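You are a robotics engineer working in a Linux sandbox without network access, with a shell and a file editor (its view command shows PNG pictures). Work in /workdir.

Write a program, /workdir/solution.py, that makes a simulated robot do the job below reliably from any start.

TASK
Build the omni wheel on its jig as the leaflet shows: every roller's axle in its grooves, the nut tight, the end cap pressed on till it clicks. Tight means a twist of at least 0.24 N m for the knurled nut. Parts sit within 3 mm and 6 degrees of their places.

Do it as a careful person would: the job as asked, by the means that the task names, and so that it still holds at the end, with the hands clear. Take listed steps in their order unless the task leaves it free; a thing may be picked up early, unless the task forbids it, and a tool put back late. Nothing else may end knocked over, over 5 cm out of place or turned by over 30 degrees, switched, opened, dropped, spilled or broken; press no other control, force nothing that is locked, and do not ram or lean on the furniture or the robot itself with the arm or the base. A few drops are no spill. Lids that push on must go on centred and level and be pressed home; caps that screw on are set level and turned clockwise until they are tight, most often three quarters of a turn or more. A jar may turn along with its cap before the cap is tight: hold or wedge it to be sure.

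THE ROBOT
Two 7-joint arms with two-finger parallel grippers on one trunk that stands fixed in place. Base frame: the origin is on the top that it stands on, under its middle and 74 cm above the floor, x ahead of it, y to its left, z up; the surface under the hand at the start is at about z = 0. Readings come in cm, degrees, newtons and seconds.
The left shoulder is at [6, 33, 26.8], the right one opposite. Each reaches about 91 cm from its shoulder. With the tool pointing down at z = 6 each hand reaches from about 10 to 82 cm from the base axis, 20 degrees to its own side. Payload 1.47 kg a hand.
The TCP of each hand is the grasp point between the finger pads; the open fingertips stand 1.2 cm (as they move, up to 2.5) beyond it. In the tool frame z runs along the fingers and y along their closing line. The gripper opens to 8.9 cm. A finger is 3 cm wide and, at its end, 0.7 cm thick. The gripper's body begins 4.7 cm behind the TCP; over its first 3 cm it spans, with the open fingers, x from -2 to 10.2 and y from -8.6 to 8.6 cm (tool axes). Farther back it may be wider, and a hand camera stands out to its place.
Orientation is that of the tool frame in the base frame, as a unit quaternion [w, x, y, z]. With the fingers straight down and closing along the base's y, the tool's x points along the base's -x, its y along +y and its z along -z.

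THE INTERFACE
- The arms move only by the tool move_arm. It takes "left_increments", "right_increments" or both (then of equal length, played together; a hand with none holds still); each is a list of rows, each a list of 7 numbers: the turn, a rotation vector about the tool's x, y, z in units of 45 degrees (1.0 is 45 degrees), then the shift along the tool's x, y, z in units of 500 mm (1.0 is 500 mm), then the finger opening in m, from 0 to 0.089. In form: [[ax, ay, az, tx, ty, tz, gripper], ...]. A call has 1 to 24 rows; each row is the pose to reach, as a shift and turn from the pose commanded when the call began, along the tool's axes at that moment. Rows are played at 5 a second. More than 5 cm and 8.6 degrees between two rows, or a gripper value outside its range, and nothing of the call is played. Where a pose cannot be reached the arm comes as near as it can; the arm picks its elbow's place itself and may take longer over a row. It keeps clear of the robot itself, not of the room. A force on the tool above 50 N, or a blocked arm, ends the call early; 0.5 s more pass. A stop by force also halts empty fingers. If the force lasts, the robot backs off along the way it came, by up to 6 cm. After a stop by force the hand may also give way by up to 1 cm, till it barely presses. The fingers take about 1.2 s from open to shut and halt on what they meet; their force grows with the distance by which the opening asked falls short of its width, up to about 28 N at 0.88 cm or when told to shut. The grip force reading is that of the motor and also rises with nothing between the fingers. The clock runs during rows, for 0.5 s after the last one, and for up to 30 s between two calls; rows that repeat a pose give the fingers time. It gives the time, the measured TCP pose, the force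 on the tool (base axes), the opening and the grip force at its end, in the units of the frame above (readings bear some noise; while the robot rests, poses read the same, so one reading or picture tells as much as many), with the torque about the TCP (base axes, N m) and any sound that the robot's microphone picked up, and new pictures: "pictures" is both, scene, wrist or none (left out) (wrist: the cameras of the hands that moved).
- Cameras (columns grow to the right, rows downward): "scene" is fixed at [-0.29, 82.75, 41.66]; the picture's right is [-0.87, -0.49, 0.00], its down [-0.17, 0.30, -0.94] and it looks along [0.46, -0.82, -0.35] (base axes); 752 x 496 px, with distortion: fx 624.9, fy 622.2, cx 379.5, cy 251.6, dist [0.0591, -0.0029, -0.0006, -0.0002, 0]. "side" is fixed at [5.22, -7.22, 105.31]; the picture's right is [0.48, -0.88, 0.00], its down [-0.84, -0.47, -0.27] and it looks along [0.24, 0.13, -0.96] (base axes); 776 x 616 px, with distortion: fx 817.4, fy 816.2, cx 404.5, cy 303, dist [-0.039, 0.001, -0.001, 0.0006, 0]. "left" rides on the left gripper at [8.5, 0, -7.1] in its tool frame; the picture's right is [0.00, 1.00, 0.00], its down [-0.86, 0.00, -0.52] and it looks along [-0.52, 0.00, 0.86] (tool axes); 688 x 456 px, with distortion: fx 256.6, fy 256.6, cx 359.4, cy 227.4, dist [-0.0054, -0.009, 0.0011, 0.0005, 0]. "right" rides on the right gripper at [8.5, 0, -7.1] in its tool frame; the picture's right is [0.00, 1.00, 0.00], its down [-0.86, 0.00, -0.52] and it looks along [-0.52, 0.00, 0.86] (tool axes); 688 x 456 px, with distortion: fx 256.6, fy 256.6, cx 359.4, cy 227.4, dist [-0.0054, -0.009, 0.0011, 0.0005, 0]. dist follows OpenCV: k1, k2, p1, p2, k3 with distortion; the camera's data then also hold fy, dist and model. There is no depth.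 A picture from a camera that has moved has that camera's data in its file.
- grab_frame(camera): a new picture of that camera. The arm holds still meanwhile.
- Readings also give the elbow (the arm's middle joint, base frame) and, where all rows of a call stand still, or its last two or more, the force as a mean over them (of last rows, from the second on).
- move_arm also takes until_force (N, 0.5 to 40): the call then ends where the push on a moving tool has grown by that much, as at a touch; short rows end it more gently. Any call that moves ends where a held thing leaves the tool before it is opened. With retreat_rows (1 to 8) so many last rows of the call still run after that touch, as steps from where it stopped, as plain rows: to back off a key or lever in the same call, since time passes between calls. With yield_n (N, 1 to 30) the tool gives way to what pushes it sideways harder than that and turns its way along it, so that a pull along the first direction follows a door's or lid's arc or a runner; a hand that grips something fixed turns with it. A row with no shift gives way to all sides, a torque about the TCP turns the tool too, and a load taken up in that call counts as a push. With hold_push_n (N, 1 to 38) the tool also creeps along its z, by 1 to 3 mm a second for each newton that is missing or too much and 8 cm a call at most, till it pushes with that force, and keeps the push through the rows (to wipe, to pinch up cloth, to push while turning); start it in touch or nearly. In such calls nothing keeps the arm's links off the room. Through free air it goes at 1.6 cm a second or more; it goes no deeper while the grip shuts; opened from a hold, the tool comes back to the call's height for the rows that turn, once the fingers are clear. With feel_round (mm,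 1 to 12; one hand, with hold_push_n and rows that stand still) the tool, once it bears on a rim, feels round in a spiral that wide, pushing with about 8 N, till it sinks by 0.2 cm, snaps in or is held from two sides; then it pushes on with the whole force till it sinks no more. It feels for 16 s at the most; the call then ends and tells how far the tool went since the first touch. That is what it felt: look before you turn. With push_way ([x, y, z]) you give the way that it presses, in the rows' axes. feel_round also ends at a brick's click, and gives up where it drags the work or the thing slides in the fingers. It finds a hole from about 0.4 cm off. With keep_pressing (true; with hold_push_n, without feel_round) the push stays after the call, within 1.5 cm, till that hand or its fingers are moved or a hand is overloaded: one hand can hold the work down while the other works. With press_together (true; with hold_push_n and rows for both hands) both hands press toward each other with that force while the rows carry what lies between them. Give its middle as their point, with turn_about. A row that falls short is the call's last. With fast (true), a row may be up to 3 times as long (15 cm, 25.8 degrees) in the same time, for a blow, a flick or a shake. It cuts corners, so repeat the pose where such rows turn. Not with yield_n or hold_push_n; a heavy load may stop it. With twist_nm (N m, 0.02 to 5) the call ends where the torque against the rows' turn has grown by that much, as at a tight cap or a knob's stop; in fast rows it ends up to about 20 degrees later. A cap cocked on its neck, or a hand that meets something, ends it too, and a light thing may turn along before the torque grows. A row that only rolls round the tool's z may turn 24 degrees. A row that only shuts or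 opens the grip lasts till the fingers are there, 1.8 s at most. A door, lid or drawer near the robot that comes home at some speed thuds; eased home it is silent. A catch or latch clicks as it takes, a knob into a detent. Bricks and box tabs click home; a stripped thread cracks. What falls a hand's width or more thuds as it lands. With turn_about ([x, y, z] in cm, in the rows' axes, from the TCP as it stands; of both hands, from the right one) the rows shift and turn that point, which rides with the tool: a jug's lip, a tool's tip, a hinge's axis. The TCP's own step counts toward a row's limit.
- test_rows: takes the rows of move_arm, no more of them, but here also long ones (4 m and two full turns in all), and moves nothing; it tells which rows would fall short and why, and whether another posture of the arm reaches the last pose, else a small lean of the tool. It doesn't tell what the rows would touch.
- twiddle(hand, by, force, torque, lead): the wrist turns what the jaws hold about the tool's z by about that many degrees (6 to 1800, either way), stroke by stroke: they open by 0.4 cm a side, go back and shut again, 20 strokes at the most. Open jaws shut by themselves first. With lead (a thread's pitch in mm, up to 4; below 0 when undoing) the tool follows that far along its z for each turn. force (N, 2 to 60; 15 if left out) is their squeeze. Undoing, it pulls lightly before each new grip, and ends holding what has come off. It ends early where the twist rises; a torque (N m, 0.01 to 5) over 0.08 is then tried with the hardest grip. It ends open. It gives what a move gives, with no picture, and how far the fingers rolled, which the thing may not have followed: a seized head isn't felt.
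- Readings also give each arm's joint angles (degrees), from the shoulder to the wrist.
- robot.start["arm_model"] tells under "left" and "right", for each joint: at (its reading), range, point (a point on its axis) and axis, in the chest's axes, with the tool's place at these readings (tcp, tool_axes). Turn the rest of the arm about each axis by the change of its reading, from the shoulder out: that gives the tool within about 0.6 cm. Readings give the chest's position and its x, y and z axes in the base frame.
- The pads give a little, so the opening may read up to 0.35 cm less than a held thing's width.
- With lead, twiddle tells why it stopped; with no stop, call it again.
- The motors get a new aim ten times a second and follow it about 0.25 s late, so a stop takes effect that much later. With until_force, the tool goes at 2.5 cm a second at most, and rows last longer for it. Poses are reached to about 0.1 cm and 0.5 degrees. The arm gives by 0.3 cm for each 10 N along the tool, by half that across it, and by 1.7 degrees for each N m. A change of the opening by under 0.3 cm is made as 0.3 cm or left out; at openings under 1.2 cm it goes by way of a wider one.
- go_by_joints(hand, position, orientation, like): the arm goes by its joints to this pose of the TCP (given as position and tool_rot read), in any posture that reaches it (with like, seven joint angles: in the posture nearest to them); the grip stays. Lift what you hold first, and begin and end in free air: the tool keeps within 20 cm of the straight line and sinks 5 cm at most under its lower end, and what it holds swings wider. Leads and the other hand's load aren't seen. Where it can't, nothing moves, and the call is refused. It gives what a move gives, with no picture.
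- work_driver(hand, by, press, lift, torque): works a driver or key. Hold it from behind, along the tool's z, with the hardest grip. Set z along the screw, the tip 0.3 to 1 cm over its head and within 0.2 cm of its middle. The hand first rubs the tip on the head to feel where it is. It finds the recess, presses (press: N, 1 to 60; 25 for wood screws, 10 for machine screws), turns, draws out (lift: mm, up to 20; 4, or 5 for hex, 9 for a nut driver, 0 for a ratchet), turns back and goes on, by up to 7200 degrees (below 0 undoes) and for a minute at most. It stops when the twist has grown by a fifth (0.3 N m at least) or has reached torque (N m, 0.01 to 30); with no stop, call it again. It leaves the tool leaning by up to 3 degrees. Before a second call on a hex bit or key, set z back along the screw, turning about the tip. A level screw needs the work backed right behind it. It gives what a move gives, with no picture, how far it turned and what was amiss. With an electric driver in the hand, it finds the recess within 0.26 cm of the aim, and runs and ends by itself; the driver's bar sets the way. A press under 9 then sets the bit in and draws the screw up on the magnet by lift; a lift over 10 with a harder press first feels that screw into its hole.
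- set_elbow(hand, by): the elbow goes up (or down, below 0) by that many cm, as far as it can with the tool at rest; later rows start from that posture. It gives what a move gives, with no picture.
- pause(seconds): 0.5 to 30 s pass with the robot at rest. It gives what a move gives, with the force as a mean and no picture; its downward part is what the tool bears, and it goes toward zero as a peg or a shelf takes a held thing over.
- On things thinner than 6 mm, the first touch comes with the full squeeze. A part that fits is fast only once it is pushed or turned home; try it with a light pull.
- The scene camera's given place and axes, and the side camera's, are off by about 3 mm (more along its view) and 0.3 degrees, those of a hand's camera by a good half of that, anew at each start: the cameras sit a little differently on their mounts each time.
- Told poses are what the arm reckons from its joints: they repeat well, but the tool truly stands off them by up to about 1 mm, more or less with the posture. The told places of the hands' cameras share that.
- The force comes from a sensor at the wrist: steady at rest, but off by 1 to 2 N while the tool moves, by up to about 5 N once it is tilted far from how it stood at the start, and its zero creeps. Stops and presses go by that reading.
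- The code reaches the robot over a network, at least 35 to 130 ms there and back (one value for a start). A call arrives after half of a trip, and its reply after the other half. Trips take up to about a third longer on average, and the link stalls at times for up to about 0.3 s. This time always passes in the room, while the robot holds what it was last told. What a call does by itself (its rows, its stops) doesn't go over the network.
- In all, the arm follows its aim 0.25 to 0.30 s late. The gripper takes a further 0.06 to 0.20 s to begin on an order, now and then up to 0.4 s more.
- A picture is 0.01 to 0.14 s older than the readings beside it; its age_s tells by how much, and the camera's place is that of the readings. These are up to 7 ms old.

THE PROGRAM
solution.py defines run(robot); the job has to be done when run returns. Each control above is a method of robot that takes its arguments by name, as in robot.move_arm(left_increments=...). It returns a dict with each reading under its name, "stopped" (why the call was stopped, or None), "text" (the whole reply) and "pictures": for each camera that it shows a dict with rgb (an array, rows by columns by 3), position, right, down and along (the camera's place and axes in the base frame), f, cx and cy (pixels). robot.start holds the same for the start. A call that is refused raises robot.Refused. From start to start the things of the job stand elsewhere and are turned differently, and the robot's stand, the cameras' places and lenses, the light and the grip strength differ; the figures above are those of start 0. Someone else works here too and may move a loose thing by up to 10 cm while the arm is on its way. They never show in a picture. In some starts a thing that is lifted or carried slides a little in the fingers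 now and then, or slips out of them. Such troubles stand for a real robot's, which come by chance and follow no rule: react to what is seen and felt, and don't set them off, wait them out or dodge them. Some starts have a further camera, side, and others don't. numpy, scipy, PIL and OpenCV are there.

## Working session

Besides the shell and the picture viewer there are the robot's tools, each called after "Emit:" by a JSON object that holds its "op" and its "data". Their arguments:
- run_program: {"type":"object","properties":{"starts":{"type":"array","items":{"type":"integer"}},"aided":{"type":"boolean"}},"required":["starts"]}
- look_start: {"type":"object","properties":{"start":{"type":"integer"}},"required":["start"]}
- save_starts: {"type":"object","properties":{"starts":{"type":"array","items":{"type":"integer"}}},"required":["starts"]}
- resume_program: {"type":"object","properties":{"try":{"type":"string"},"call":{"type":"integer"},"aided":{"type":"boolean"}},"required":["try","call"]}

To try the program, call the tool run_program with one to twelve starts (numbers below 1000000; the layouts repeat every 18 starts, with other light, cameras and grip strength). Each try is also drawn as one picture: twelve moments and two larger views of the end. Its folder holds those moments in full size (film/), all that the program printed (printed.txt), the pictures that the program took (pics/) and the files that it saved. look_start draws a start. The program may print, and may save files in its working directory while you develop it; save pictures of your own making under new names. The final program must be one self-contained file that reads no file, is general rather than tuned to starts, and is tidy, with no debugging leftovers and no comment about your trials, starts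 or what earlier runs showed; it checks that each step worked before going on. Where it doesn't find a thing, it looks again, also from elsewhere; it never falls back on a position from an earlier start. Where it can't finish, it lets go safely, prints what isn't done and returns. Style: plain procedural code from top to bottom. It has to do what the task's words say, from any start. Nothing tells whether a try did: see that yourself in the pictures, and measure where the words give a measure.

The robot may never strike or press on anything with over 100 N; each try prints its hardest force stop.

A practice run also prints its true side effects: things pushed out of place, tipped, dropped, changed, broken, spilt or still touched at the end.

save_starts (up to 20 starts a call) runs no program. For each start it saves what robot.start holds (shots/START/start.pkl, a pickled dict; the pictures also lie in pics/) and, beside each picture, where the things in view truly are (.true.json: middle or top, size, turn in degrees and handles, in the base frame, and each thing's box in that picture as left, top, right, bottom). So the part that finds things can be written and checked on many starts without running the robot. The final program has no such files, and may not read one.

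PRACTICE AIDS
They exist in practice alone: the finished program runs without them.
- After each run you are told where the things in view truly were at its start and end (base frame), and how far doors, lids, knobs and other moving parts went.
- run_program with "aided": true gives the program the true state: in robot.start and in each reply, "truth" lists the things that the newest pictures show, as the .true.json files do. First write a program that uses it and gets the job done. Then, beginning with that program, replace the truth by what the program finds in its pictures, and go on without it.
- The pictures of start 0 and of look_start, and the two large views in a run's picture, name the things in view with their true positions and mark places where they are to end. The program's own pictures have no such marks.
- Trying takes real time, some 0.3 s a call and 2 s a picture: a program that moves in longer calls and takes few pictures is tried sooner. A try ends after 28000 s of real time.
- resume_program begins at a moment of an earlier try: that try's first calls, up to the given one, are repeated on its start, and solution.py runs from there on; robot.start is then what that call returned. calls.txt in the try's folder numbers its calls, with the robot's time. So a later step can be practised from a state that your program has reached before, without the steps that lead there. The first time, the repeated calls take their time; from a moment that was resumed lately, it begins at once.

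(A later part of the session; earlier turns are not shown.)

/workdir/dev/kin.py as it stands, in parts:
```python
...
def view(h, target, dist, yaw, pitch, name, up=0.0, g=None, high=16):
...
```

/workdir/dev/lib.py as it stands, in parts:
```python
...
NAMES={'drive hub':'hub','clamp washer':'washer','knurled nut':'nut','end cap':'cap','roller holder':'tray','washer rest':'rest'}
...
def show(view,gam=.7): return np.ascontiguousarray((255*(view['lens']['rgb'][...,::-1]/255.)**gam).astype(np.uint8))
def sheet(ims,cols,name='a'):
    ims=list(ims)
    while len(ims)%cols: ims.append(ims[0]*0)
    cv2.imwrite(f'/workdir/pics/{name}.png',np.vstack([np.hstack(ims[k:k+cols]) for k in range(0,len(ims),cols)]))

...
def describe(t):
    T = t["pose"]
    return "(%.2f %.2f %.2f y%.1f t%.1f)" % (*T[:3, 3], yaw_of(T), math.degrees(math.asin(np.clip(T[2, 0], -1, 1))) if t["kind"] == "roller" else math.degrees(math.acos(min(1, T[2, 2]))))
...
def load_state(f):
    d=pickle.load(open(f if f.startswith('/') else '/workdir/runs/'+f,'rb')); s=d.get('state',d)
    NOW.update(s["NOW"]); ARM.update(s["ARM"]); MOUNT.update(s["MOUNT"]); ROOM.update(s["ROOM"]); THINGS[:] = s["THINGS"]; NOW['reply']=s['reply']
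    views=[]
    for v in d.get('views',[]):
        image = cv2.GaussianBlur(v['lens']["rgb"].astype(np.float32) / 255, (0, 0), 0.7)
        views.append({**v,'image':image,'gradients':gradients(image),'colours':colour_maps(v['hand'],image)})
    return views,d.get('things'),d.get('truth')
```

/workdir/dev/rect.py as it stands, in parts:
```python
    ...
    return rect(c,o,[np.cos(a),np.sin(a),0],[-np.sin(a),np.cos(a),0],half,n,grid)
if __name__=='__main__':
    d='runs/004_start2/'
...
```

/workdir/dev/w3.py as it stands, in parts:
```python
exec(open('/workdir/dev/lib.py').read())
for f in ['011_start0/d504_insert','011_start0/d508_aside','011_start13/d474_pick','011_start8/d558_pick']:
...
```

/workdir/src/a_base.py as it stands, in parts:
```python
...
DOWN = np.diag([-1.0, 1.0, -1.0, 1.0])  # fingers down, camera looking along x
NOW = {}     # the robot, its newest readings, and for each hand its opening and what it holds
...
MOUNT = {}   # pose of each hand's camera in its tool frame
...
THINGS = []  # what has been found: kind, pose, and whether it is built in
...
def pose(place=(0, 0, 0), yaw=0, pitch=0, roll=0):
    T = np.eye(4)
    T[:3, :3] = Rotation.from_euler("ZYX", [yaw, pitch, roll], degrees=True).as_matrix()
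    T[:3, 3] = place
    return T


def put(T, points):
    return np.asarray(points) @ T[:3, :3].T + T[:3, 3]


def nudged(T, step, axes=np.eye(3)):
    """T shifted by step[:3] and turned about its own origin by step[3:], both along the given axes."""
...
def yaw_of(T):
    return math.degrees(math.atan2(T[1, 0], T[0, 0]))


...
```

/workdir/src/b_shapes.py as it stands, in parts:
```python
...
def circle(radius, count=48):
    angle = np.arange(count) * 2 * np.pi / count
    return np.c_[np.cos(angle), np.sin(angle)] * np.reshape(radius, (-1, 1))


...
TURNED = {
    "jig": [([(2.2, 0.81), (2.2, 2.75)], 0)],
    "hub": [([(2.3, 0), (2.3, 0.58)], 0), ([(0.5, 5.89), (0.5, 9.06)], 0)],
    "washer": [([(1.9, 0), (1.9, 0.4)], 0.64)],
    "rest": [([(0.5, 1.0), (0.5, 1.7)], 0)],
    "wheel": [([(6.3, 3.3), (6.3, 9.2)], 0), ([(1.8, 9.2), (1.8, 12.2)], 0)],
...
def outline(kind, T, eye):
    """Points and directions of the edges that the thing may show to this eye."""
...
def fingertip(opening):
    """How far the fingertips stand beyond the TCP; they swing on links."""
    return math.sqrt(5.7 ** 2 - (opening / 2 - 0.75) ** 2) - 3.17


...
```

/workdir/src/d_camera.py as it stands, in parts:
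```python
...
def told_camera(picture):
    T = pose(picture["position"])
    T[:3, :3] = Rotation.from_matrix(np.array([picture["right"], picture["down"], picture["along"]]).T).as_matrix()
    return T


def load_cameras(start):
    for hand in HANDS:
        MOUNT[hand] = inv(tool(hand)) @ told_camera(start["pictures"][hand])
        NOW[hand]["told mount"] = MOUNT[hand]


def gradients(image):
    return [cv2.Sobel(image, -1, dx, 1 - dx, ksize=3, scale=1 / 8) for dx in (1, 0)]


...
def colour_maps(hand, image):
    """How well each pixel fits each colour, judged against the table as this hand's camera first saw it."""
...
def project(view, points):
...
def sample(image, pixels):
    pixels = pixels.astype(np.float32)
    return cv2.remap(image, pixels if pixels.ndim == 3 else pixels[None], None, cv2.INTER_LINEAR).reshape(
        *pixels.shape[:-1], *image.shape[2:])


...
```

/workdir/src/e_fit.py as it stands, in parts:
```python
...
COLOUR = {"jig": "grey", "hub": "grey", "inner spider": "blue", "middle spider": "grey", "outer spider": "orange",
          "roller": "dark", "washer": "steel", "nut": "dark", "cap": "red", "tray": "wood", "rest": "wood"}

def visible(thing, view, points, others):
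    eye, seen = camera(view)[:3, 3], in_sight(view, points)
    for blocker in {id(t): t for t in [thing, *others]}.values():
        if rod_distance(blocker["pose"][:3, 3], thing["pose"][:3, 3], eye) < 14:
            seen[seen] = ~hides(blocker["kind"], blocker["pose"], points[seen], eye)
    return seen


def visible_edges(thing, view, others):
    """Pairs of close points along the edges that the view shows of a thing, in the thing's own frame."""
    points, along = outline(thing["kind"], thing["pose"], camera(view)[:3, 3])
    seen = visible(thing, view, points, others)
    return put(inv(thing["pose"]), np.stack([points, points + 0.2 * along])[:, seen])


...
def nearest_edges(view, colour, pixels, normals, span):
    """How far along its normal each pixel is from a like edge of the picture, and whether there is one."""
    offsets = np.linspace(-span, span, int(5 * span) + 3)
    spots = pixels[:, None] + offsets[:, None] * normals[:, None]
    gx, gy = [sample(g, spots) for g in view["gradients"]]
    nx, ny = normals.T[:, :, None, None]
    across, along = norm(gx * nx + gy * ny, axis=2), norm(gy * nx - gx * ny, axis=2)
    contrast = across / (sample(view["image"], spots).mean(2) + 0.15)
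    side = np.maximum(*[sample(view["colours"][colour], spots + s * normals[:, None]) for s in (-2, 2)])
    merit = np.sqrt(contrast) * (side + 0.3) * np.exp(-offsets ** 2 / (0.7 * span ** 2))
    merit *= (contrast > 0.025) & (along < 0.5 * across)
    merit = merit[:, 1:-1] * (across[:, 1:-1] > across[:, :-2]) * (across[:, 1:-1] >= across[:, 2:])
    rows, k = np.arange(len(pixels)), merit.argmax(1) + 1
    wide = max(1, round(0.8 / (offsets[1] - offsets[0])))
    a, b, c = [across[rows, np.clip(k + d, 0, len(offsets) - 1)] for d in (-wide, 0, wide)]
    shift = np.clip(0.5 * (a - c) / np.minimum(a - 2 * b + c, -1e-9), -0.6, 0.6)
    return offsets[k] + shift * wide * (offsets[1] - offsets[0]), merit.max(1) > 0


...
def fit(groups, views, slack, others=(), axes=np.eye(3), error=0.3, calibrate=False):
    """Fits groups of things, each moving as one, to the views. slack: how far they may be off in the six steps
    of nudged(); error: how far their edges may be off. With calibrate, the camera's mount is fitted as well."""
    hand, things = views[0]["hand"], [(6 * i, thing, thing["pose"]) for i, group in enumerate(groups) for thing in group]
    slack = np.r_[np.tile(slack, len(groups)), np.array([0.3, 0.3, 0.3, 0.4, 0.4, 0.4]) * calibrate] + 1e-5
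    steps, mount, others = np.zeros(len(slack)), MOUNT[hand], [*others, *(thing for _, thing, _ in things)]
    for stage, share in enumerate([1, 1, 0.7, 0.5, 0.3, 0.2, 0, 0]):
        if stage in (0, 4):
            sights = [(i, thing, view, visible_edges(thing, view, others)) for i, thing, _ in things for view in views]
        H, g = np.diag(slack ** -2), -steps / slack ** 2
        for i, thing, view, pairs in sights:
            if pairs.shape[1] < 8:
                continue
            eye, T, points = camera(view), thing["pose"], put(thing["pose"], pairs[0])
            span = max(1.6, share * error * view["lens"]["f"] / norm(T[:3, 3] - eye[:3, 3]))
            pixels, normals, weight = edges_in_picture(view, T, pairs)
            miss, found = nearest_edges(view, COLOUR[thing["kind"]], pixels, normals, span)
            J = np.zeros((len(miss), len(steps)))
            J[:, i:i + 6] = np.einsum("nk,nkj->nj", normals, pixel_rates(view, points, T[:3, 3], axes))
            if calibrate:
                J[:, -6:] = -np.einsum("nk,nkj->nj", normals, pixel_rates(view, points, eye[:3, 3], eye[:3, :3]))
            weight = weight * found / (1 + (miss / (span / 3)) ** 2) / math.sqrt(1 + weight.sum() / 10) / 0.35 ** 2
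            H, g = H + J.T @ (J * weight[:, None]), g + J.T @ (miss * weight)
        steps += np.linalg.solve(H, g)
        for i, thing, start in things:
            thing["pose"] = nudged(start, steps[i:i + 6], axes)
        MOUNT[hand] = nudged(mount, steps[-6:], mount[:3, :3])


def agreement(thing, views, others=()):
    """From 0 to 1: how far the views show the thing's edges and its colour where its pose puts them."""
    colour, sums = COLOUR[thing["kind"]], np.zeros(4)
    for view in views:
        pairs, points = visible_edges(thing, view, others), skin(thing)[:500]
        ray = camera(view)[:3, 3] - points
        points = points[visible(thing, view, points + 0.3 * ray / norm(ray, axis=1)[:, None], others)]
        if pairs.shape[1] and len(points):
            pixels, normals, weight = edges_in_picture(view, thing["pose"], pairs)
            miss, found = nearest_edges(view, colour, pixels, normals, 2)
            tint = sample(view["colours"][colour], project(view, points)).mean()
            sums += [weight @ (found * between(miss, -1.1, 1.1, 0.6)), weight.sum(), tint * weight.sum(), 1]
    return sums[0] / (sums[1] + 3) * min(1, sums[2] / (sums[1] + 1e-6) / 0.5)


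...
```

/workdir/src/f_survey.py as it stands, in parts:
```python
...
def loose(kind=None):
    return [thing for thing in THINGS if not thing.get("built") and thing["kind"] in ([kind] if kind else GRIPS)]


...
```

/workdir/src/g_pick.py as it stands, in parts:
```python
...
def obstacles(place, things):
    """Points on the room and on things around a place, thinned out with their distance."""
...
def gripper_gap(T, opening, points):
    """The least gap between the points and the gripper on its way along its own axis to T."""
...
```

```bash
cd /workdir && cut -c1-360 runs/015_start0/log.txt | sed 's/^\[[^]]*\]//'
```

```text
 ['(29.11 5.55 0.29 y-1.1 t0.0)', '(29.11 5.55 9.29 y-0.4 t0.0)', '(29.09 5.54 3.11 y-0.2 t0.0)', '(29.06 5.50 3.62 y88.3 t0.0)', '(29.00 10.37 5.04 y-1.5 t-0.0)', '(24.18 5.62 5.05 y88.3 t-0.0)', '(28.86 0.62 5.04 y-2.1 t-0.0)', '(33.88 5.34 5.07 y88.3 t-0.0)', '(29.07 5.47 5.23 y-2.2 t0.0)', '(32.67 8.91 7.95 y134.0 t-0.0)', '(25.84 9.11 7.
 0 0 [ 0.02  -0.01  -0.01   0.001 -0.001  0.098]
 0 1 [-0.01 -0.01 -0.03  0.    0.    0.  ]
 0 2 [-0.01  -0.02  -0.02   0.001 -0.001  0.098]
 0 3 [-0.01  -0.02  -0.02  -0.001  0.005 -0.57 ]
 0 4 [ 0.06   0.13   0.09   0.001 -0.001  0.098]
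 0 5 [ 0.01 -0.08 -0.03  0.    0.    0.  ]
    pause [ 0.01  -0.07  -0.03   0.001 -0.001  0.098]
    pause [ 0.01  -0.07  -0.03   0.001 -0.001  0.098]
 1 0 [ 0.01   0.    -0.03   0.001 -0.001  0.098]
 1 1 [ 0.01   0.    -0.03   0.001 -0.001  0.098]
 1 2 [ 0.03   0.01   0.07   0.001 -0.001  0.098]
 1 3 [-0.13  0.03 -0.03  0.    0.    0.  ]
 1 4 [ 0.05   0.01  -0.01   0.001 -0.001  0.098]
 1 5 [ 0.05   0.01   0.     0.097 -0.056 -0.414]
    pause [ 0.05   0.01   0.     0.097 -0.056 -0.414]
    pause [ 0.05   0.01   0.     0.097 -0.055 -0.571]
 2 0 [ 0.01  -0.08   0.08   0.099 -0.06   0.097]
 2 1 [-0.08   0.03  -0.06   0.099 -0.06   0.097]
 2 2 [ 0.07   0.01  -0.07   0.099 -0.06   0.097]
 2 3 [-0.01  -0.07   0.06   0.098 -0.059 -0.001]
 2 4 [-0.08   0.02   0.07   0.098 -0.059 -0.001]
 2 5 [ 0.11   0.02  -0.08  -0.175  0.373  0.101]
    pause [ 0.1    0.01  -0.08  -0.175  0.374  0.003]
    pause [ 0.1    0.01  -0.08  -0.175  0.374  0.003]
 3 0 [-0.04   0.02   0.05  -0.433 -0.274  0.097]
 3 1 [-0.05  -0.02  -0.06   0.099 -0.06   0.097]
 3 2 [ 0.05   0.04   0.01   0.097 -0.055 -0.571]
 3 3 [-0.02   0.01   0.03   0.001 -0.001  0.098]
 3 4 [-0.02   0.01   0.03   0.001 -0.001  0.098]
 3 5 [ 0.01  -0.09  -0.08   0.001 -0.001  0.098]
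    pause [ 0.01  -0.08  -0.08   0.001 -0.001  0.098]
    pause [ 0.01  -0.09  -0.08   0.001 -0.001  0.098]
 step [0.107 0.011 0.018 0.    0.    0.   ]
 step [ 0.107  0.011 -0.002  0.     0.     0.   ]
 step [0.107 0.011 0.008 0.    0.    0.   ]
 step [0.107 0.011 0.008 0.    0.    0.   ]
 step [0.211 0.008 0.037 0.    0.    0.   ]
 step [0.211 0.008 0.027 0.    0.    0.   ]
 step [0.211 0.008 0.027 0.    0.    0.   ]
 step [0.295 0.018 0.015 0.    0.    0.   ]
 zero [0.295 0.018 0.015 0.    0.    0.   ]
 zero [0.295 0.018 0.015 0.    0.    0.   ]
 zero [0.295 0.018 0.015 0.    0.    0.   ]
 zero [0.295 0.018 0.015 0.    0.    0.   ]
```

```bash
cd /workdir && python3 dev/ev.py 011_start11 325 420 | cut -c1-170 | grep -E "plan|placed|pick|set down" | head -30; cat runs/011_start11/pics/$(ls runs/011_start11/pics | grep json | head -6 | tail -1); ls runs/011_start11/pics | head -24 | tr '\n' ' '; python3 - <<'E'
import cv2
im=cv2.imread('/workdir/runs/011_start11/film.png'); print(im.shape)
E
```

```text
345 placed [-0.19 0.02 -0.08 0. 4.36 -0.68] merit 0.52 | true-est [-0.07 -0.02 0.11] dyaw -0.7 tilt 14
345 plan roller (25.57 2.12 7.69 y-44.3 t-4.4) cost 41 left (([0. , -0.9, 2.]), ([0., 0., 24.]), 4.35)
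345 plan roller (33.08 24.09 1.78 y124.0 t0.9) cost 1000 None None
345 plan roller (24.47 24.38 1.78 y36.4 t0.2) cost 1000 None None
352 pick (25.57 2.12 7.69 y-44.3 t-4.4) -> (25.49 2.19 7.83 y-44.4 t-2.8) merit 0.58 | true-est [0.01 -0.09 -0.03] dyaw -0.6 tilt 14
377 placed [-0. -0.02 0.03 -0. 1.47 1.16] merit 0.62 | true-est [-0.04 -0.05 0.02] dyaw -1.4 tilt 4
377 plan roller (33.08 24.09 1.78 y124.0 t0.9) cost 1000 None None
377 plan roller (24.47 24.38 1.78 y36.4 t0.2) cost 1000 None None
377 plan roller (33.08 24.09 1.78 y124.0 t0.9) cost 1000 None None
377 plan roller (24.47 24.38 1.78 y36.4 t0.2) cost 1000 None None
377 plan roller (33.08 24.09 1.78 y124.0 t0.9) cost 1000 None None
377 plan roller (24.47 24.38 1.78 y36.4 t0.2) cost 1000 None None
377 plan roller (33.08 24.09 1.78 y124.0 t0.9) cost 1000 None None
377 plan roller (24.47 24.38 1.78 y36.4 t0.2) cost 1000 None None
377 plan roller (33.08 24.09 1.78 y124.0 t0.9) cost 1000 None None
377 plan roller (24.47 24.38 1.78 y36.4 t0.2) cost 1000 None None
377 plan roller (33.08 24.09 1.78 y124.0 t0.9) cost 1000 None None
377 plan roller (24.47 24.38 1.78 y36.4 t0.2) cost 1000 None None
377 plan roller (33.08 24.09 1.78 y124.0 t0.9) cost 1000 None None
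377 plan roller (24.47 24.38 1.78 y36.4 t0.2) cost 1000 None None
377 plan roller (33.08 24.09 1.78 y124.0 t0.9) cost 1000 None None
377 plan roller (24.47 24.38 1.78 y36.4 t0.2) cost 1000 None None
{"position": [26.34, 21.08, 39.06], "right": [-0.0025, 1.0, 0.0031], "down": [0.9956, 0.0022, 0.0939], "along": [0.0939, 0.0033, -0.9956], "f": 256.6, "cx": 359.4, "cy": 227.4, "fy": 256.6, "dist": [-0.0054, -0.009, 0.0011, 0.0005, 0], "model": "radial", "age_s": 0.032}000_left.json 000_left.png 000_right.json 000_right.png 000_scene.json 000_scene.png 000_side.json 000_side.png 005_left.json 005_left.png 007_left.json 007_left.png 009_left.json 009_left.png 013_right.json 013_right.png 015_right.json 015_right.png 018_right.json 018_right.png 023_left.json 023_left.png 028_left.json 028_left.png (1000, 1280, 3)
```

```bash
cd /workdir && cat > dev/r1.py <<'E'
exec(open('/workdir/dev/lib.py').read())
import json
from PIL import Image
def load_pic(run,n,hand):
    p=json.load(open(f'/workdir/runs/{run}/pics/{n:03d}_{hand}.json')); p['rgb']=np.array(Image.open(f'/workdir/runs/{run}/pics/{n:03d}_{hand}.png').convert('RGB'))
    T=told_camera(p)@inv(NOW[hand]['told mount']); T=nudged(T,NOW[hand]['offset'])
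    image = cv2.GaussianBlur(p["rgb"].astype(np.float32) / 255, (0, 0), 0.7)
    return {'hand':hand,'tool':T,'opening':8.9,'lens':p,'image':image,'gradients':gradients(image),'colours':colour_maps(hand,image)}
if __name__=='__main__':
    load_state('011_start11/c377.pkl')
    for t in THINGS:
        if not t.get('built'): print(t['kind'],describe(t))
    v=load_pic('011_start11',7,'left')
    p=project(v,np.array([[29,24.,1]]))[0]; s=5
    A=np.array([[s,0,500-s*p[0]],[0,s,400-s*p[1]]],float)
    im=cv2.warpAffine(show(v,.8),A,(1000,800),flags=cv2.INTER_CUBIC); im2=im.copy()
    for w in THINGS:
        if w['kind']=='tray' or (w['kind']=='roller' and not w.get('built')):
            for q in project(v,put(w['pose'],visible_edges(w,v,[])[0])): cv2.circle(im2,tuple(np.round((q*s+A[:,2])*8).astype(int)),9,(0,255,0),-1,16,3)
    sheet([im,im2],2)
E
python3 dev/r1.py
```

```text
tray (24.51 25.94 0.00 y90.0 t0.0)
tray (33.59 27.71 0.00 y85.7 t0.0)
outer spider (23.16 -26.19 0.00 y78.6 t0.0)
roller (24.47 24.38 1.78 y36.4 t0.2)
roller (33.08 24.09 1.78 y124.0 t0.9)
washer (43.57 23.45 1.00 y0.0 t0.0)
nut (41.78 33.78 0.00 y5.1 t0.0)
cap (32.62 14.99 -0.00 y-0.0 t0.0)
rest (43.57 23.45 0.00 y80.0 t0.0)
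```

View /workdir/pics/a.png

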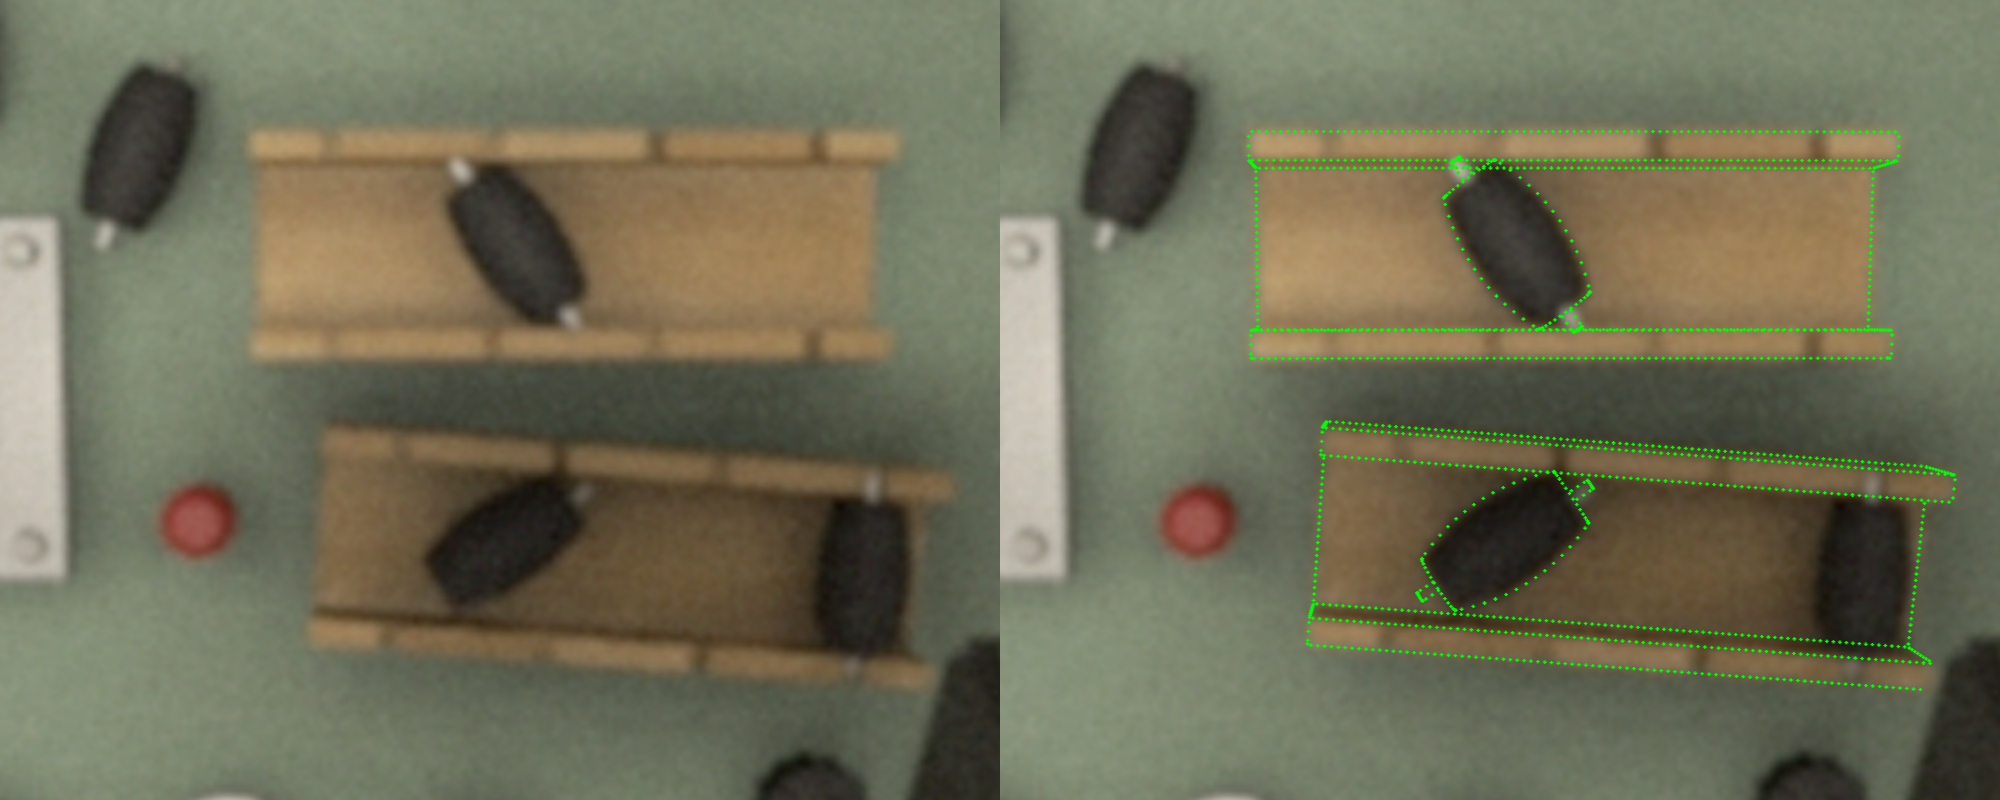

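```bash
cd /workdir && cat > dev/r2.py <<'E'
exec(open('/workdir/dev/lib.py').read())
load_state('011_start11/c377.pkl')
for thing in loose('roller'):
    points = obstacles(thing["pose"][:3, 3], [t for t in THINGS if t is not thing]); res=[]
    for yaw in (0,180):
      for pitch in (0,-15,15,-30,30,-45,45):
        for roll in (0,-12,12,-24,24):
          for side in (0,.6,1.2,1.5) if pitch else (0,-.8,.8):
            for depth in (.3,0,-.3):
              shift=side*(np.sign(pitch) or 1)
              T = thing["pose"] @ pose([0, 0, 0], yaw, pitch, roll) @ DOWN @ pose([shift, 0, depth - fingertip(2.75)])
              gap=min(gripper_gap(T,2.75+.7,points),gripper_gap(T,2.75,points)+.1)
              if gap>0.0: res.append((depth,round(float(gap),2),yaw,pitch,roll,float(shift)))
    print(describe(thing))
    for d in (.3,0,-.3): print(d,sorted([r[1:] for r in res if r[0]==d],reverse=True)[:6])
E
python3 dev/r2.py
```

```text
(24.47 24.38 1.78 y36.4 t0.2)
0.3 [(0.31, 180, -30, -12, -1.5), (0.31, 0, 30, 12, 1.5), (0.3, 180, 45, 0, 1.5), (0.3, 0, -45, 0, -1.5), (0.26, 180, -15, -24, -1.5), (0.26, 0, 15, 24, 1.5)]
0 [(0.48, 180, -45, 0, -1.5), (0.48, 0, 45, 0, 1.5), (0.44, 180, 45, 0, 1.5), (0.44, 0, -45, 0, -1.5), (0.43, 180, 15, 12, 1.5), (0.43, 180, -15, -12, -1.5)]
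-0.3 [(0.67, 180, -15, -12, -1.5), (0.67, 0, 15, 12, 1.5), (0.65, 180, 15, 12, 1.5), (0.65, 0, -15, -12, -1.5), (0.57, 180, 30, 0, 1.5), (0.57, 0, -30, 0, -1.5)]
(33.08 24.09 1.78 y124.0 t0.9)
0.3 [(0.11, 180, -15, 12, -1.5), (0.11, 0, 15, -12, 1.5), (0.04, 180, 30, -12, 1.5), (0.04, 0, -30, 12, -1.5), (0.01, 180, -30, 12, -1.5), (0.01, 0, 30, -12, 1.5)]
0 [(0.3, 180, 30, -12, 1.5), (0.3, 0, -30, 12, -1.5), (0.28, 180, 15, -12, 1.5), (0.28, 180, 15, -12, 1.2), (0.28, 0, -15, 12, -1.2), (0.28, 0, -15, 12, -1.5)]
-0.3 [(0.5, 180, 15, -12, 1.5), (0.5, 0, -15, 12, -1.5), (0.38, 180, 30, -12, 1.5), (0.38, 0, -30, 12, -1.5), (0.3, 180, 15, -12, 1.2), (0.3, 0, -15, 12, -1.2)]
```

```bash
cd /workdir && grep -n -E "REFUSED|travel:|park:|go over|plan " runs/011_start8/log.txt | cut -c1-260 | awk '{k=$4" "$5" "$6; if (k==p) c++; else {if (c) print "   x" c+1; c=0; print}; p=k}' | head -50
```

```text
33:[47 t91 r120] plan hub (38.48 -0.45 -0.00 y1.2 t0.0) cost 7 right (array([ 0. , -0. ,  5.3]), array([-90.,   0.,   0.]), 3.77)
48:[79 t153 r162] plan inner spider (19.56 -25.08 -0.00 y45.1 t0.0) cost 14 left (array([0. , 0. , 2.8]), array([-90.,   0.,   0.]), 6.44)
49:[81 t158 r164]       REFUSED go_by_joints it found no way there; nothing moved
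   x25
74:[81 t158 r167] go over: making room left 25
75:[82 t162 r168]       REFUSED go_by_joints it found no way there; nothing moved
   x8
83:[89 t169 r172] travel: detour left [  39.1  -48.5  -27.1  134.   -20.    91.1 -159.9]
84:[90 t170 r173]       REFUSED go_by_joints it found no way there; nothing moved
   x25
109:[90 t170 r176] go over: making room left 25
110:[91 t173 r177]       REFUSED go_by_joints it found no way there; nothing moved
   x8
118:[98 t180 r181] travel: detour left [  39.1  -48.5  -27.1  134.   -20.    91.1 -159.9]
119:[99 t182 r183]       REFUSED go_by_joints it found no way there; nothing moved
   x25
144:[99 t182 r185] go over: making room left 25
145:[100 t186 r186]       REFUSED go_by_joints it found no way there; nothing moved
   x8
154:[107 t192 r190] plan inner spider (19.56 -25.08 -0.00 y45.1 t0.0) cost 13 left (array([0. , 0. , 2.8]), array([180.,   0.,   0.]), 6.44)
173:[139 t240 r228] plan roller (21.91 -0.01 1.18 y12.3 t-0.7) cost 69 right (array([ 0. , -0. ,  1.5]), array([-90.,   0.,   0.]), 7.6)
174:[139 t240 r229] plan roller (30.09 2.88 1.69 y81.1 t2.6) cost 68 left (array([ 0. , -0. ,  1.5]), array([90.,  0.,  0.]), 7.6)
175:[139 t240 r229] plan roller (38.26 -14.43 1.35 y11.7 t-1.9) cost 8 right (array([0. , 0. , 1.8]), array([-0.,  0., -0.]), 4.35)
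191:[172 t286 r266] plan roller (9.30 -5.42 1.16 y59.3 t-2.2) cost 108 left (array([-0.6, -0.5,  2.1]), array([180.,  15., -12.]), 3.55)
192:[172 t286 r266] plan roller (10.38 -0.55 1.15 y53.4 t1.8) cost 78 right (array([ 1.1, -0. ,  1.8]), array([180., -30.,   0.]), 4.35)
193:[172 t286 r267] plan roller (6.98 -10.79 1.17 y157.1 t-0.8) cost 25 left (array([-0. , -0. ,  1.8]), array([0., 0., 0.]), 3.55)
209:[202 t331 r298] plan roller (8.18 9.54 1.20 y62.4 t2.6) cost 19 left (array([ 0. , -0. ,  1.8]), array([180.,   0.,   0.]), 4.35)
213:[217 t352 r311] go over: making room left 25
226:[235 t378 r334] plan roller (30.59 17.65 1.84 y1.0 t1.8) cost 11 right (array([ 0. , -0. ,  1.8]), array([-0.,  0.,  0.]), 4.35)
242:[268 t426 r368] plan middle spider (35.35 -24.29 0.00 y2.3 t0.0) cost 7 right (array([-0. ,  0. ,  3.8]), array([-45.,   0.,   0.]), 6.44)
261:[300 t467 r405] plan roller (21.91 -0.01 1.18 y12.3 t-0.7) cost 66 right (array([ 0. , -0. ,  1.5]), array([-90.,   0.,   0.]), 7.6)
262:[300 t467 r406] plan roller (30.09 2.88 1.69 y81.1 t2.6) cost 76 left (array([-0. , -0.4,  1.4]), array([-90.,  15.,   0.]), 7.6)
263:[300 t467 r407] plan roller (9.30 -5.42 1.16 y59.3 t-2.2) cost 109 left (array([-0.6, -0.5,  2.1]), array([  0., -15.,  12.]), 3.55)
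264:[300 t467 r408] plan roller (10.38 -0.55 1.15 y53.4 t1.8) cost 79 right (array([ 1.1, -0. ,  1.8]), array([180., -30.,   0.]), 4.35)
273:[323 t502 r430] plan roller (30.09 2.88 1.69 y81.1 t2.6) cost 76 left (array([-0. , -0.4,  1.4]), array([-90.,  15.,   0.]), 7.6)
274:[323 t502 r430] plan roller (37.00 -16.00 1.39 y0.0 t0.0) cost 7 right (array([0. , 0. , 1.8]), array([0., 0., 0.]), 4.35)
290:[355 t548 r467] plan roller (30.09 2.88 1.69 y81.1 t2.6) cost 86 left (array([ 0. , -0.7,  1.3]), array([-90.,  30.,   0.]), 7.6)
291:[355 t548 r468] plan roller (9.30 -5.42 1.16 y59.3 t-2.2) cost 109 left (array([-0.6, -0.5,  2.1]), array([  0., -15.,  12.]), 3.55)
292:[355 t548 r469] plan roller (10.38 -0.55 1.15 y53.4 t1.8) cost 78 right (array([ 1.1, -0. ,  1.8]), array([180., -30.,   0.]), 4.35)
309:[387 t594 r508] plan roller (30.09 2.88 1.69 y81.1 t2.6) cost 86 left (array([ 0. , -0.7,  1.3]), array([-90.,  30.,   0.]), 7.6)
310:[387 t594 r509] plan roller (9.30 -5.42 1.16 y59.3 t-2.2) cost 109 left (array([-0.6, -0.5,  2.1]), array([  0., -15.,  12.]), 3.55)
319:[410 t633 r535] plan roller (37.00 -16.00 1.39 y180.0 t0.0) cost 9 left (array([0. , 0. , 1.8]), array([180.,   0.,   0.]), 4.35)
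335:[442 t675 r573] plan roller (9.30 -5.42 1.16 y59.3 t-2.2) cost 107 left (array([-0.6, -0.5,  2.1]), array([  0., -15.,  12.]), 3.55)
336:[443 t678 r574] go over: making room left 25
352:[475 t727 r614] plan outer spider (20.11 -44.17 -0.00 y20.4 t0.0) cost 94 right (array([-0. ,  0. ,  2.9]), array([-45.,  28.,   0.]), 5.58)
   x3
376:[528 t803 r674] plan washer (38.70 9.05 1.00 y-0.0 t0.0) cost 8 left (array([-0. , -0. ,  2.1]), array([-60.,   0.,   0.]), 5.4)
387:[553 t850 r714] plan washer (37.00 -16.00 0.00 y-45.0 t0.0) cost 33 right (array([0. , 0. , 2.5]), array([-30.,   0.,   0.]), 5.4)
392:[565 t867 r728] plan washer (36.85 -15.75 1.00 y-0.0 t0.0) cost 8 right (array([-0. ,  0. ,  2.1]), array([-75.,   0.,   0.]), 5.4)
396:[577 t885 r738] plan washer (36.95 -15.36 1.00 y0.0 t0.0) cost 5 right (array([ 0. , -0. ,  2.1]), array([-60.,   0.,   0.]), 5.4)
```

```bash
cd /workdir && grep -n -E "REFUSED|travel:|park:|go over|plan inner" runs/011_start13/log.txt | cut -c1-200 | awk '{k=$4" "$5" "$6; if (k==p) c++; else {if (c) print "   x" c+1; c=0; print}; p=k}' | head -30
```

```text
1:[0 t0 r0] park: no way right True [  58.8  -28.3  -21.8  122.7  -10.3   83.8 -139.4]
53:[103 t187 r188] plan inner spider (5.94 -16.62 -0.00 y46.0 t0.0) cost 10 left (array([-0. , -0. ,  2.8]), array([-90.,   0.,   0.]), 6.44)
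54:[105 t194 r192] go over: making room left 20
55:[105 t194 r192] park: no way right False [-30.1 -43.5  17.2 134.6  11.5  87.5 161.9]
   x8
63:[105 t194 r193] travel: detour left [  39.3  -48.5  -27.3  133.8  -19.9   91.2 -160.2]
64:[106 t196 r194] go over: making room left 20
65:[106 t196 r194] park: no way right False [-30.1 -43.4  17.2 134.6  11.5  87.5 161.8]
   x8
73:[106 t196 r195] travel: detour left [  39.2  -48.7  -27.1  133.9  -19.8   91.2 -160.1]
74:[107 t199 r196] go over: making room left 20
75:[107 t199 r196] park: no way right False [-30.1 -43.4  17.3 134.6  11.6  87.5 161.9]
   x8
84:[107 t199 r198] plan inner spider (5.94 -16.62 -0.00 y46.0 t0.0) cost 10 left (array([-0. , -0. ,  2.8]), array([ 0.,  0., -0.]), 6.44)
85:[107 t199 r198] go over: making room left 25
86:[107 t199 r198] park: no way right False [-30.1 -43.4  17.3 134.6  11.6  87.5 161.9]
   x8
94:[107 t199 r199] travel: detour left [  55.8  -13.8   -1.5  119.5   -0.5   74.4 -125.6]
95:[108 t203 r200] go over: making room left 25
96:[108 t203 r201] park: no way right False [-30.1 -43.4  17.3 134.6  11.6  87.5 161.9]
   x8
104:[108 t203 r201] travel: detour left [  38.9  -48.8  -27.3  134.   -19.8   91.2 -160.2]
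105:[109 t205 r203] go over: making room left 25
106:[109 t205 r203] park: no way right False [-30.1 -43.5  17.2 134.6  11.5  87.5 161.8]
   x8
115:[109 t205 r204] plan inner spider (5.94 -16.62 -0.00 y46.0 t0.0) cost 11 left (array([-0. , -0. ,  2.8]), array([90.,  0.,  0.]), 6.44)
116:[109 t205 r204] go over: making room left 25
117:[109 t205 r205] park: no way right False [-30.1 -43.5  17.2 134.6  11.5  87.5 161.8]
   x8
125:[109 t205 r206] travel: detour left [  55.7  -13.7   -1.2  119.4   -0.6   74.6 -125.3]
```

```bash
cd /workdir && python3 - <<'E'
def sub(p,a,b,n=1):
    s=open(p).read(); assert s.count(a)>=1,(p,a); open(p,'w').write(s.replace(a,b) if n==0 else s.replace(a,b,n))
p='src/e_fit.py'
sub(p,'''    """How far along its normal each pixel is from a like edge of the picture, and whether there is one."""''',
'''    """How far along its normal each pixel is from a like edge of the picture, whether there is one, and on which
    side of it the colour lies (1 for behind, -1 for ahead)."""''')
sub(p,'''    side = np.maximum(*[sample(view["colours"][colour], spots + s * normals[:, None]) for s in (-2, 2)])
    merit = np.sqrt(contrast) * (side + 0.3) *''','''    behind, ahead = [sample(view["colours"][colour], spots + s * normals[:, None]) for s in (-2, 2)]
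    merit = np.sqrt(contrast) * (np.maximum(behind, ahead) + 0.3) *''')
sub(p,'''    return offsets[k] + shift * wide * (offsets[1] - offsets[0]), merit.max(1) > 0
''','''    return offsets[k] + shift * wide * (offsets[1] - offsets[0]), merit.max(1) > 0, (behind - ahead)[rows, k]
''')
sub(p,'''    of nudged(); error: how far their edges may be off. With calibrate, the camera's mount is fitted as well."""
    hand, things = views[0]["hand"], [(6 * i, thing, thing["pose"]) for i, group in enumerate(groups) for thing in group]
    slack = np.r_[np.tile(slack, len(groups)), np.array([0.3, 0.3, 0.3, 0.4, 0.4, 0.4]) * calibrate] + 1e-5''',
'''    of nudged(); error: how far their edges may be off. A seventh step is the pixels by which blur swells their outline.
    With calibrate, the camera's mount is fitted as well."""
    hand, things = views[0]["hand"], [(7 * i, thing, thing["pose"]) for i, group in enumerate(groups) for thing in group]
    slack = np.r_[np.tile([*slack, SWELL], len(groups)), np.array([0.3, 0.3, 0.3, 0.4, 0.4, 0.4]) * calibrate] + 1e-5''')
sub(p,'''            miss, found = nearest_edges(view, COLOUR[thing["kind"]], pixels, normals, span)
            J = np.zeros((len(miss), len(steps)))
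''','''            miss, found, side = nearest_edges(view, COLOUR[thing["kind"]], pixels, normals, span)
            miss, J = miss - side * steps[i + 6], np.zeros((len(miss), len(steps)))
            J[:, i + 6] = side
''')
sub(p,"miss, found = nearest_edges(view, colour, pixels, normals, 2)","miss, found, _ = nearest_edges(view, colour, pixels, normals, 2)")
sub(p,'''

def visible(thing''','''SWELL = 0.4


def visible(thing''')
sub(p,'''        MOUNT[hand] = nudged(mount, steps[-6:], mount[:3, :3])
''','''        MOUNT[hand] = nudged(mount, steps[-6:], mount[:3, :3])
    return steps  # dbg
''')
E
cat > dev/v1.py <<'E'
# accuracy of in-hand / table fits against truth, per kind
exec(open('/workdir/dev/lib.py').read())
MID={'hub':4.55,'inner spider':.835,'middle spider':1.465,'outer spider':.45,'washer':.2,'nut':.7,'cap':.8,'roller':0}
what=sys.argv[1]; kinds=sys.argv[2].split(',') if len(sys.argv)>2 else list(MID)
res={}
for f in sorted(glob.glob(f'/workdir/runs/01[1-9]_start*/d*_{what}.pkl')):
    if '011_start16' in f: continue
    d=pickle.load(open(f,'rb')); k=d['things'][0]['kind']
    if k not in kinds: continue
    views,things,truth=load_state(f); w=things[0]
    ts=[t for t in truth if NAMES.get(t['name'],t['name'])==k]
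    if not ts: continue
    c=np.array(min(ts,key=lambda t:norm(put(w['pose'],[0,0,MID[k]])-t['centre']))['centre']); v=views[-1]; axes=v['tool'][:3,:3]
    e=axes.T@(put(w['pose'],[0,0,MID[k]])-c)
    if norm(e)>.35: continue
    row=[]
    for SWELL in (1e-3,.4):
        t={**w,'pose':nudged(w['pose'],-e+np.array([.03,0,.03]),axes)}
        others=[x for x in THINGS if x is not w and x.get('built')]
        st=fit([[t]],views,[.2,.2,.2,.5,.7,1.5] if what!='pick' or k=='roller' else [.3,.3,0,0,0,3],others,axes,.2)
        row+=[*(axes.T@(put(t['pose'],[0,0,MID[k]])-c))]
    res.setdefault(k,[]).append(row+[st[6]])
for k,r in res.items():
    r=np.array(r); print('%-14s'%k,len(r),'mean',r.mean(0),'sd',r.std(0))
E
(python3 dev/v1.py insert > /tmp/a.txt & python3 dev/v1.py pick > /tmp/b.txt; wait); cat /tmp/a.txt; echo; cat /tmp/b.txt
```

```text
hub            10 mean [-0.02  0.    0.05 -0.03  0.01  0.07  0.09] sd [0.03 0.02 0.11 0.03 0.02 0.11 0.24]
inner spider   10 mean [-0.01  0.05  0.    0.    0.05 -0.01 -0.31] sd [0.04 0.05 0.02 0.04 0.05 0.02 0.07]
roller         81 mean [-0.07  0.02  0.06 -0.07  0.02  0.06  0.03] sd [0.06 0.05 0.06 0.06 0.05 0.06 0.17]
middle spider  10 mean [ 0.02  0.02 -0.03  0.02  0.02 -0.03  0.12] sd [0.04 0.05 0.04 0.04 0.05 0.04 0.11]
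outer spider   6 mean [ 0.01  0.   -0.07  0.01  0.   -0.07  0.03] sd [0.03 0.05 0.05 0.03 0.05 0.05 0.06]
washer         2 mean [-0.02  0.   -0.02 -0.02  0.   -0.01  0.05] sd [0.02 0.04 0.01 0.02 0.04 0.01 0.01]
nut            2 mean [-0.06  0.    0.02 -0.06  0.    0.02 -0.05] sd [0.04 0.03 0.01 0.04 0.03 0.   0.03]
cap            2 mean [-0.09 -0.04  0.11 -0.05 -0.04  0.07 -0.16] sd [0.02 0.02 0.02 0.02 0.02 0.03 0.03]

roller         52 mean [-0.    0.    0.05 -0.    0.    0.07  0.08] sd [0.05 0.06 0.06 0.05 0.06 0.07 0.12]
hub            5 mean [-0.03  0.02  0.03 -0.03  0.02  0.03  0.37] sd [0.04 0.03 0.   0.04 0.03 0.   0.09]
inner spider   5 mean [0.02 0.   0.03 0.02 0.01 0.03 0.15] sd [0.05 0.05 0.   0.04 0.05 0.   0.05]
middle spider  5 mean [-0.    0.02  0.03 -0.    0.02  0.03  0.22] sd [0.07 0.03 0.   0.07 0.03 0.   0.11]
outer spider   4 mean [-0.06  0.01  0.03 -0.06  0.01  0.03  0.08] sd [0.06 0.05 0.   0.06 0.05 0.   0.1 ]
washer         13 mean [-0.02 -0.03  0.03 -0.02 -0.03  0.03  0.13] sd [0.04 0.08 0.   0.04 0.08 0.   0.08]
nut            2 mean [ 0.06  0.    0.03  0.06  0.    0.03 -0.01] sd [0.02 0.   0.   0.02 0.   0.   0.03]
cap            1 mean [-0.06 -0.07  0.03 -0.06 -0.07  0.03 -0.31] sd [0. 0. 0. 0. 0. 0. 0.]
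```

```bash
cd /workdir && python3 - <<'E'
def sub(p,b,a):
    s=open(p).read(); assert s.count(a)>=1,(p,a); open(p,'w').write(s.replace(a,b,1))
p='src/e_fit.py'
sub(p,'''    """How far along its normal each pixel is from a like edge of the picture, and whether there is one."""''',
'''    """How far along its normal each pixel is from a like edge of the picture, whether there is one, and on which
    side of it the colour lies (1 for behind, -1 for ahead)."""''')
sub(p,'''    side = np.maximum(*[sample(view["colours"][colour], spots + s * normals[:, None]) for s in (-2, 2)])
    merit = np.sqrt(contrast) * (side + 0.3) *''','''    behind, ahead = [sample(view["colours"][colour], spots + s * normals[:, None]) for s in (-2, 2)]
    merit = np.sqrt(contrast) * (np.maximum(behind, ahead) + 0.3) *''')
sub(p,'''    return offsets[k] + shift * wide * (offsets[1] - offsets[0]), merit.max(1) > 0
''','''    return offsets[k] + shift * wide * (offsets[1] - offsets[0]), merit.max(1) > 0, (behind - ahead)[rows, k]
''')
sub(p,'''    of nudged(); error: how far their edges may be off. With calibrate, the camera's mount is fitted as well."""
    hand, things = views[0]["hand"], [(6 * i, thing, thing["pose"]) for i, group in enumerate(groups) for thing in group]
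    slack = np.r_[np.tile(slack, len(groups)), np.array([0.3, 0.3, 0.3, 0.4, 0.4, 0.4]) * calibrate] + 1e-5''',
'''    of nudged(); error: how far their edges may be off. A seventh step is the pixels by which blur swells their outline.
    With calibrate, the camera's mount is fitted as well."""
    hand, things = views[0]["hand"], [(7 * i, thing, thing["pose"]) for i, group in enumerate(groups) for thing in group]
    slack = np.r_[np.tile([*slack, SWELL], len(groups)), np.array([0.3, 0.3, 0.3, 0.4, 0.4, 0.4]) * calibrate] + 1e-5''')
sub(p,'''            miss, found = nearest_edges(view, COLOUR[thing["kind"]], pixels, normals, span)
            J = np.zeros((len(miss), len(steps)))
''','''            miss, found, side = nearest_edges(view, COLOUR[thing["kind"]], pixels, normals, span)
            miss, J = miss - side * steps[i + 6], np.zeros((len(miss), len(steps)))
            J[:, i + 6] = side
''')
sub(p,"miss, found = nearest_edges(view, colour, pixels, normals, 2)","miss, found, _ = nearest_edges(view, colour, pixels, normals, 2)")
sub(p,'''

def visible(thing''','''SWELL = 0.4


def visible(thing''')
sub(p,'''        MOUNT[hand] = nudged(mount, steps[-6:], mount[:3, :3])
''','''        MOUNT[hand] = nudged(mount, steps[-6:], mount[:3, :3])
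    return steps  # dbg
''')
E
cat > dev/sub.py <<'E'
def sub(p,a,b,n=1):
    p='/workdir/src/'+p
    import glob
    p=glob.glob(p+'*')[0]
    s=open(p).read(); assert s.count(a)>=1,(p,a); open(p,'w').write(s.replace(a,b) if n==0 else s.replace(a,b,n))
def swap(p,start,end,new):
    """replace from the text start up to (not including) the text end (None: end of file)"""
    import glob
    p=glob.glob('/workdir/src/'+p+'*')[0]
    s=open(p).read(); i=s.index(start); j=len(s) if end is None else s.index(end,i+1)
    open(p,'w').write(s[:i]+new+s[j:])
E
(which git && git init -q . 2>/dev/null; printf 'runs\nshots\npics\nstart0\n__pycache__\n' > .gitignore; git add -A >/dev/null 2>&1; git -c user.name=a -c user.email=a@b commit -qm wip; git log --oneline | head -2)
cat > dev/w1.py <<'E'
exec(open('/workdir/dev/lib.py').read())
fs=['014_start0/d578_pick','014_start0/d589_insert','014_start0/d610_cap','014_start0/d602_cap','012_start0/d530_pick','012_start0/d541_insert']
ims=[]
TURNED['cap']=[([(1.1, 0), (1.1, 1.2)], 0), ([(1.1, 1.2), (0.9, 1.6)], 0)]
for f in fs:
    views,things,truth=load_state(f+'.pkl'); v=views[-1]; k=things[0]['kind']
    t=[t for t in truth if NAMES.get(t['name'])==k][0]; c=np.array(t['centre'])
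    w={'kind':k,'pose':pose(c-[0,0,.8 if k=='cap' else .7],yaw_of(things[0]['pose']))}
    fit([[w]],[v],[.1,.1,0,0,0,3],[],error=.2); print(describe(w),c,agreement(w,[v]))
    p=project(v,np.array([c],float))[0]; s=9 if k=='cap' else 6
    A=np.array([[s,0,300-s*p[0]],[0,s,300-s*p[1]]],float)
    im=cv2.warpAffine(show(v,.55),A,(600,600),flags=cv2.INTER_CUBIC)
    for q in project(v,put(w['pose'],visible_edges(w,v,[])[0])): cv2.circle(im,tuple(np.round((q*s+A[:,2])*8).astype(int)),12,(0,255,0),-1,16,3)
    ims.append(im)
sheet(ims,3)
E
python3 dev/w1.py
```

```text
(31.44 -5.96 -0.00 y-0.4 t0.0) [31.4 -6.   0.8] 0.7294627568126423
(29.03 5.51 13.30 y-1.2 t0.0) [29.   5.5 14.1] 0.3213144765922503
(28.98 5.52 11.00 y-2.4 t0.0) [29.   5.5 11.8] 0.6809212202332653
(28.99 5.54 11.00 y-2.5 t0.0) [29.   5.5 11.8] 0.47432619931670655
(49.80 32.10 -0.00 y47.5 t0.0) [49.8 32.   0.7] 0.7819667043072194
(29.16 5.61 13.20 y-2.4 t0.0) [29.2  5.6 13.9] 0.6415638450699996which: no git in (/usr/local/sbin:/usr/local/bin:/usr/sbin:/usr/bin:/sbin:/bin)
bash: git: command not found
bash: git: command not found
```

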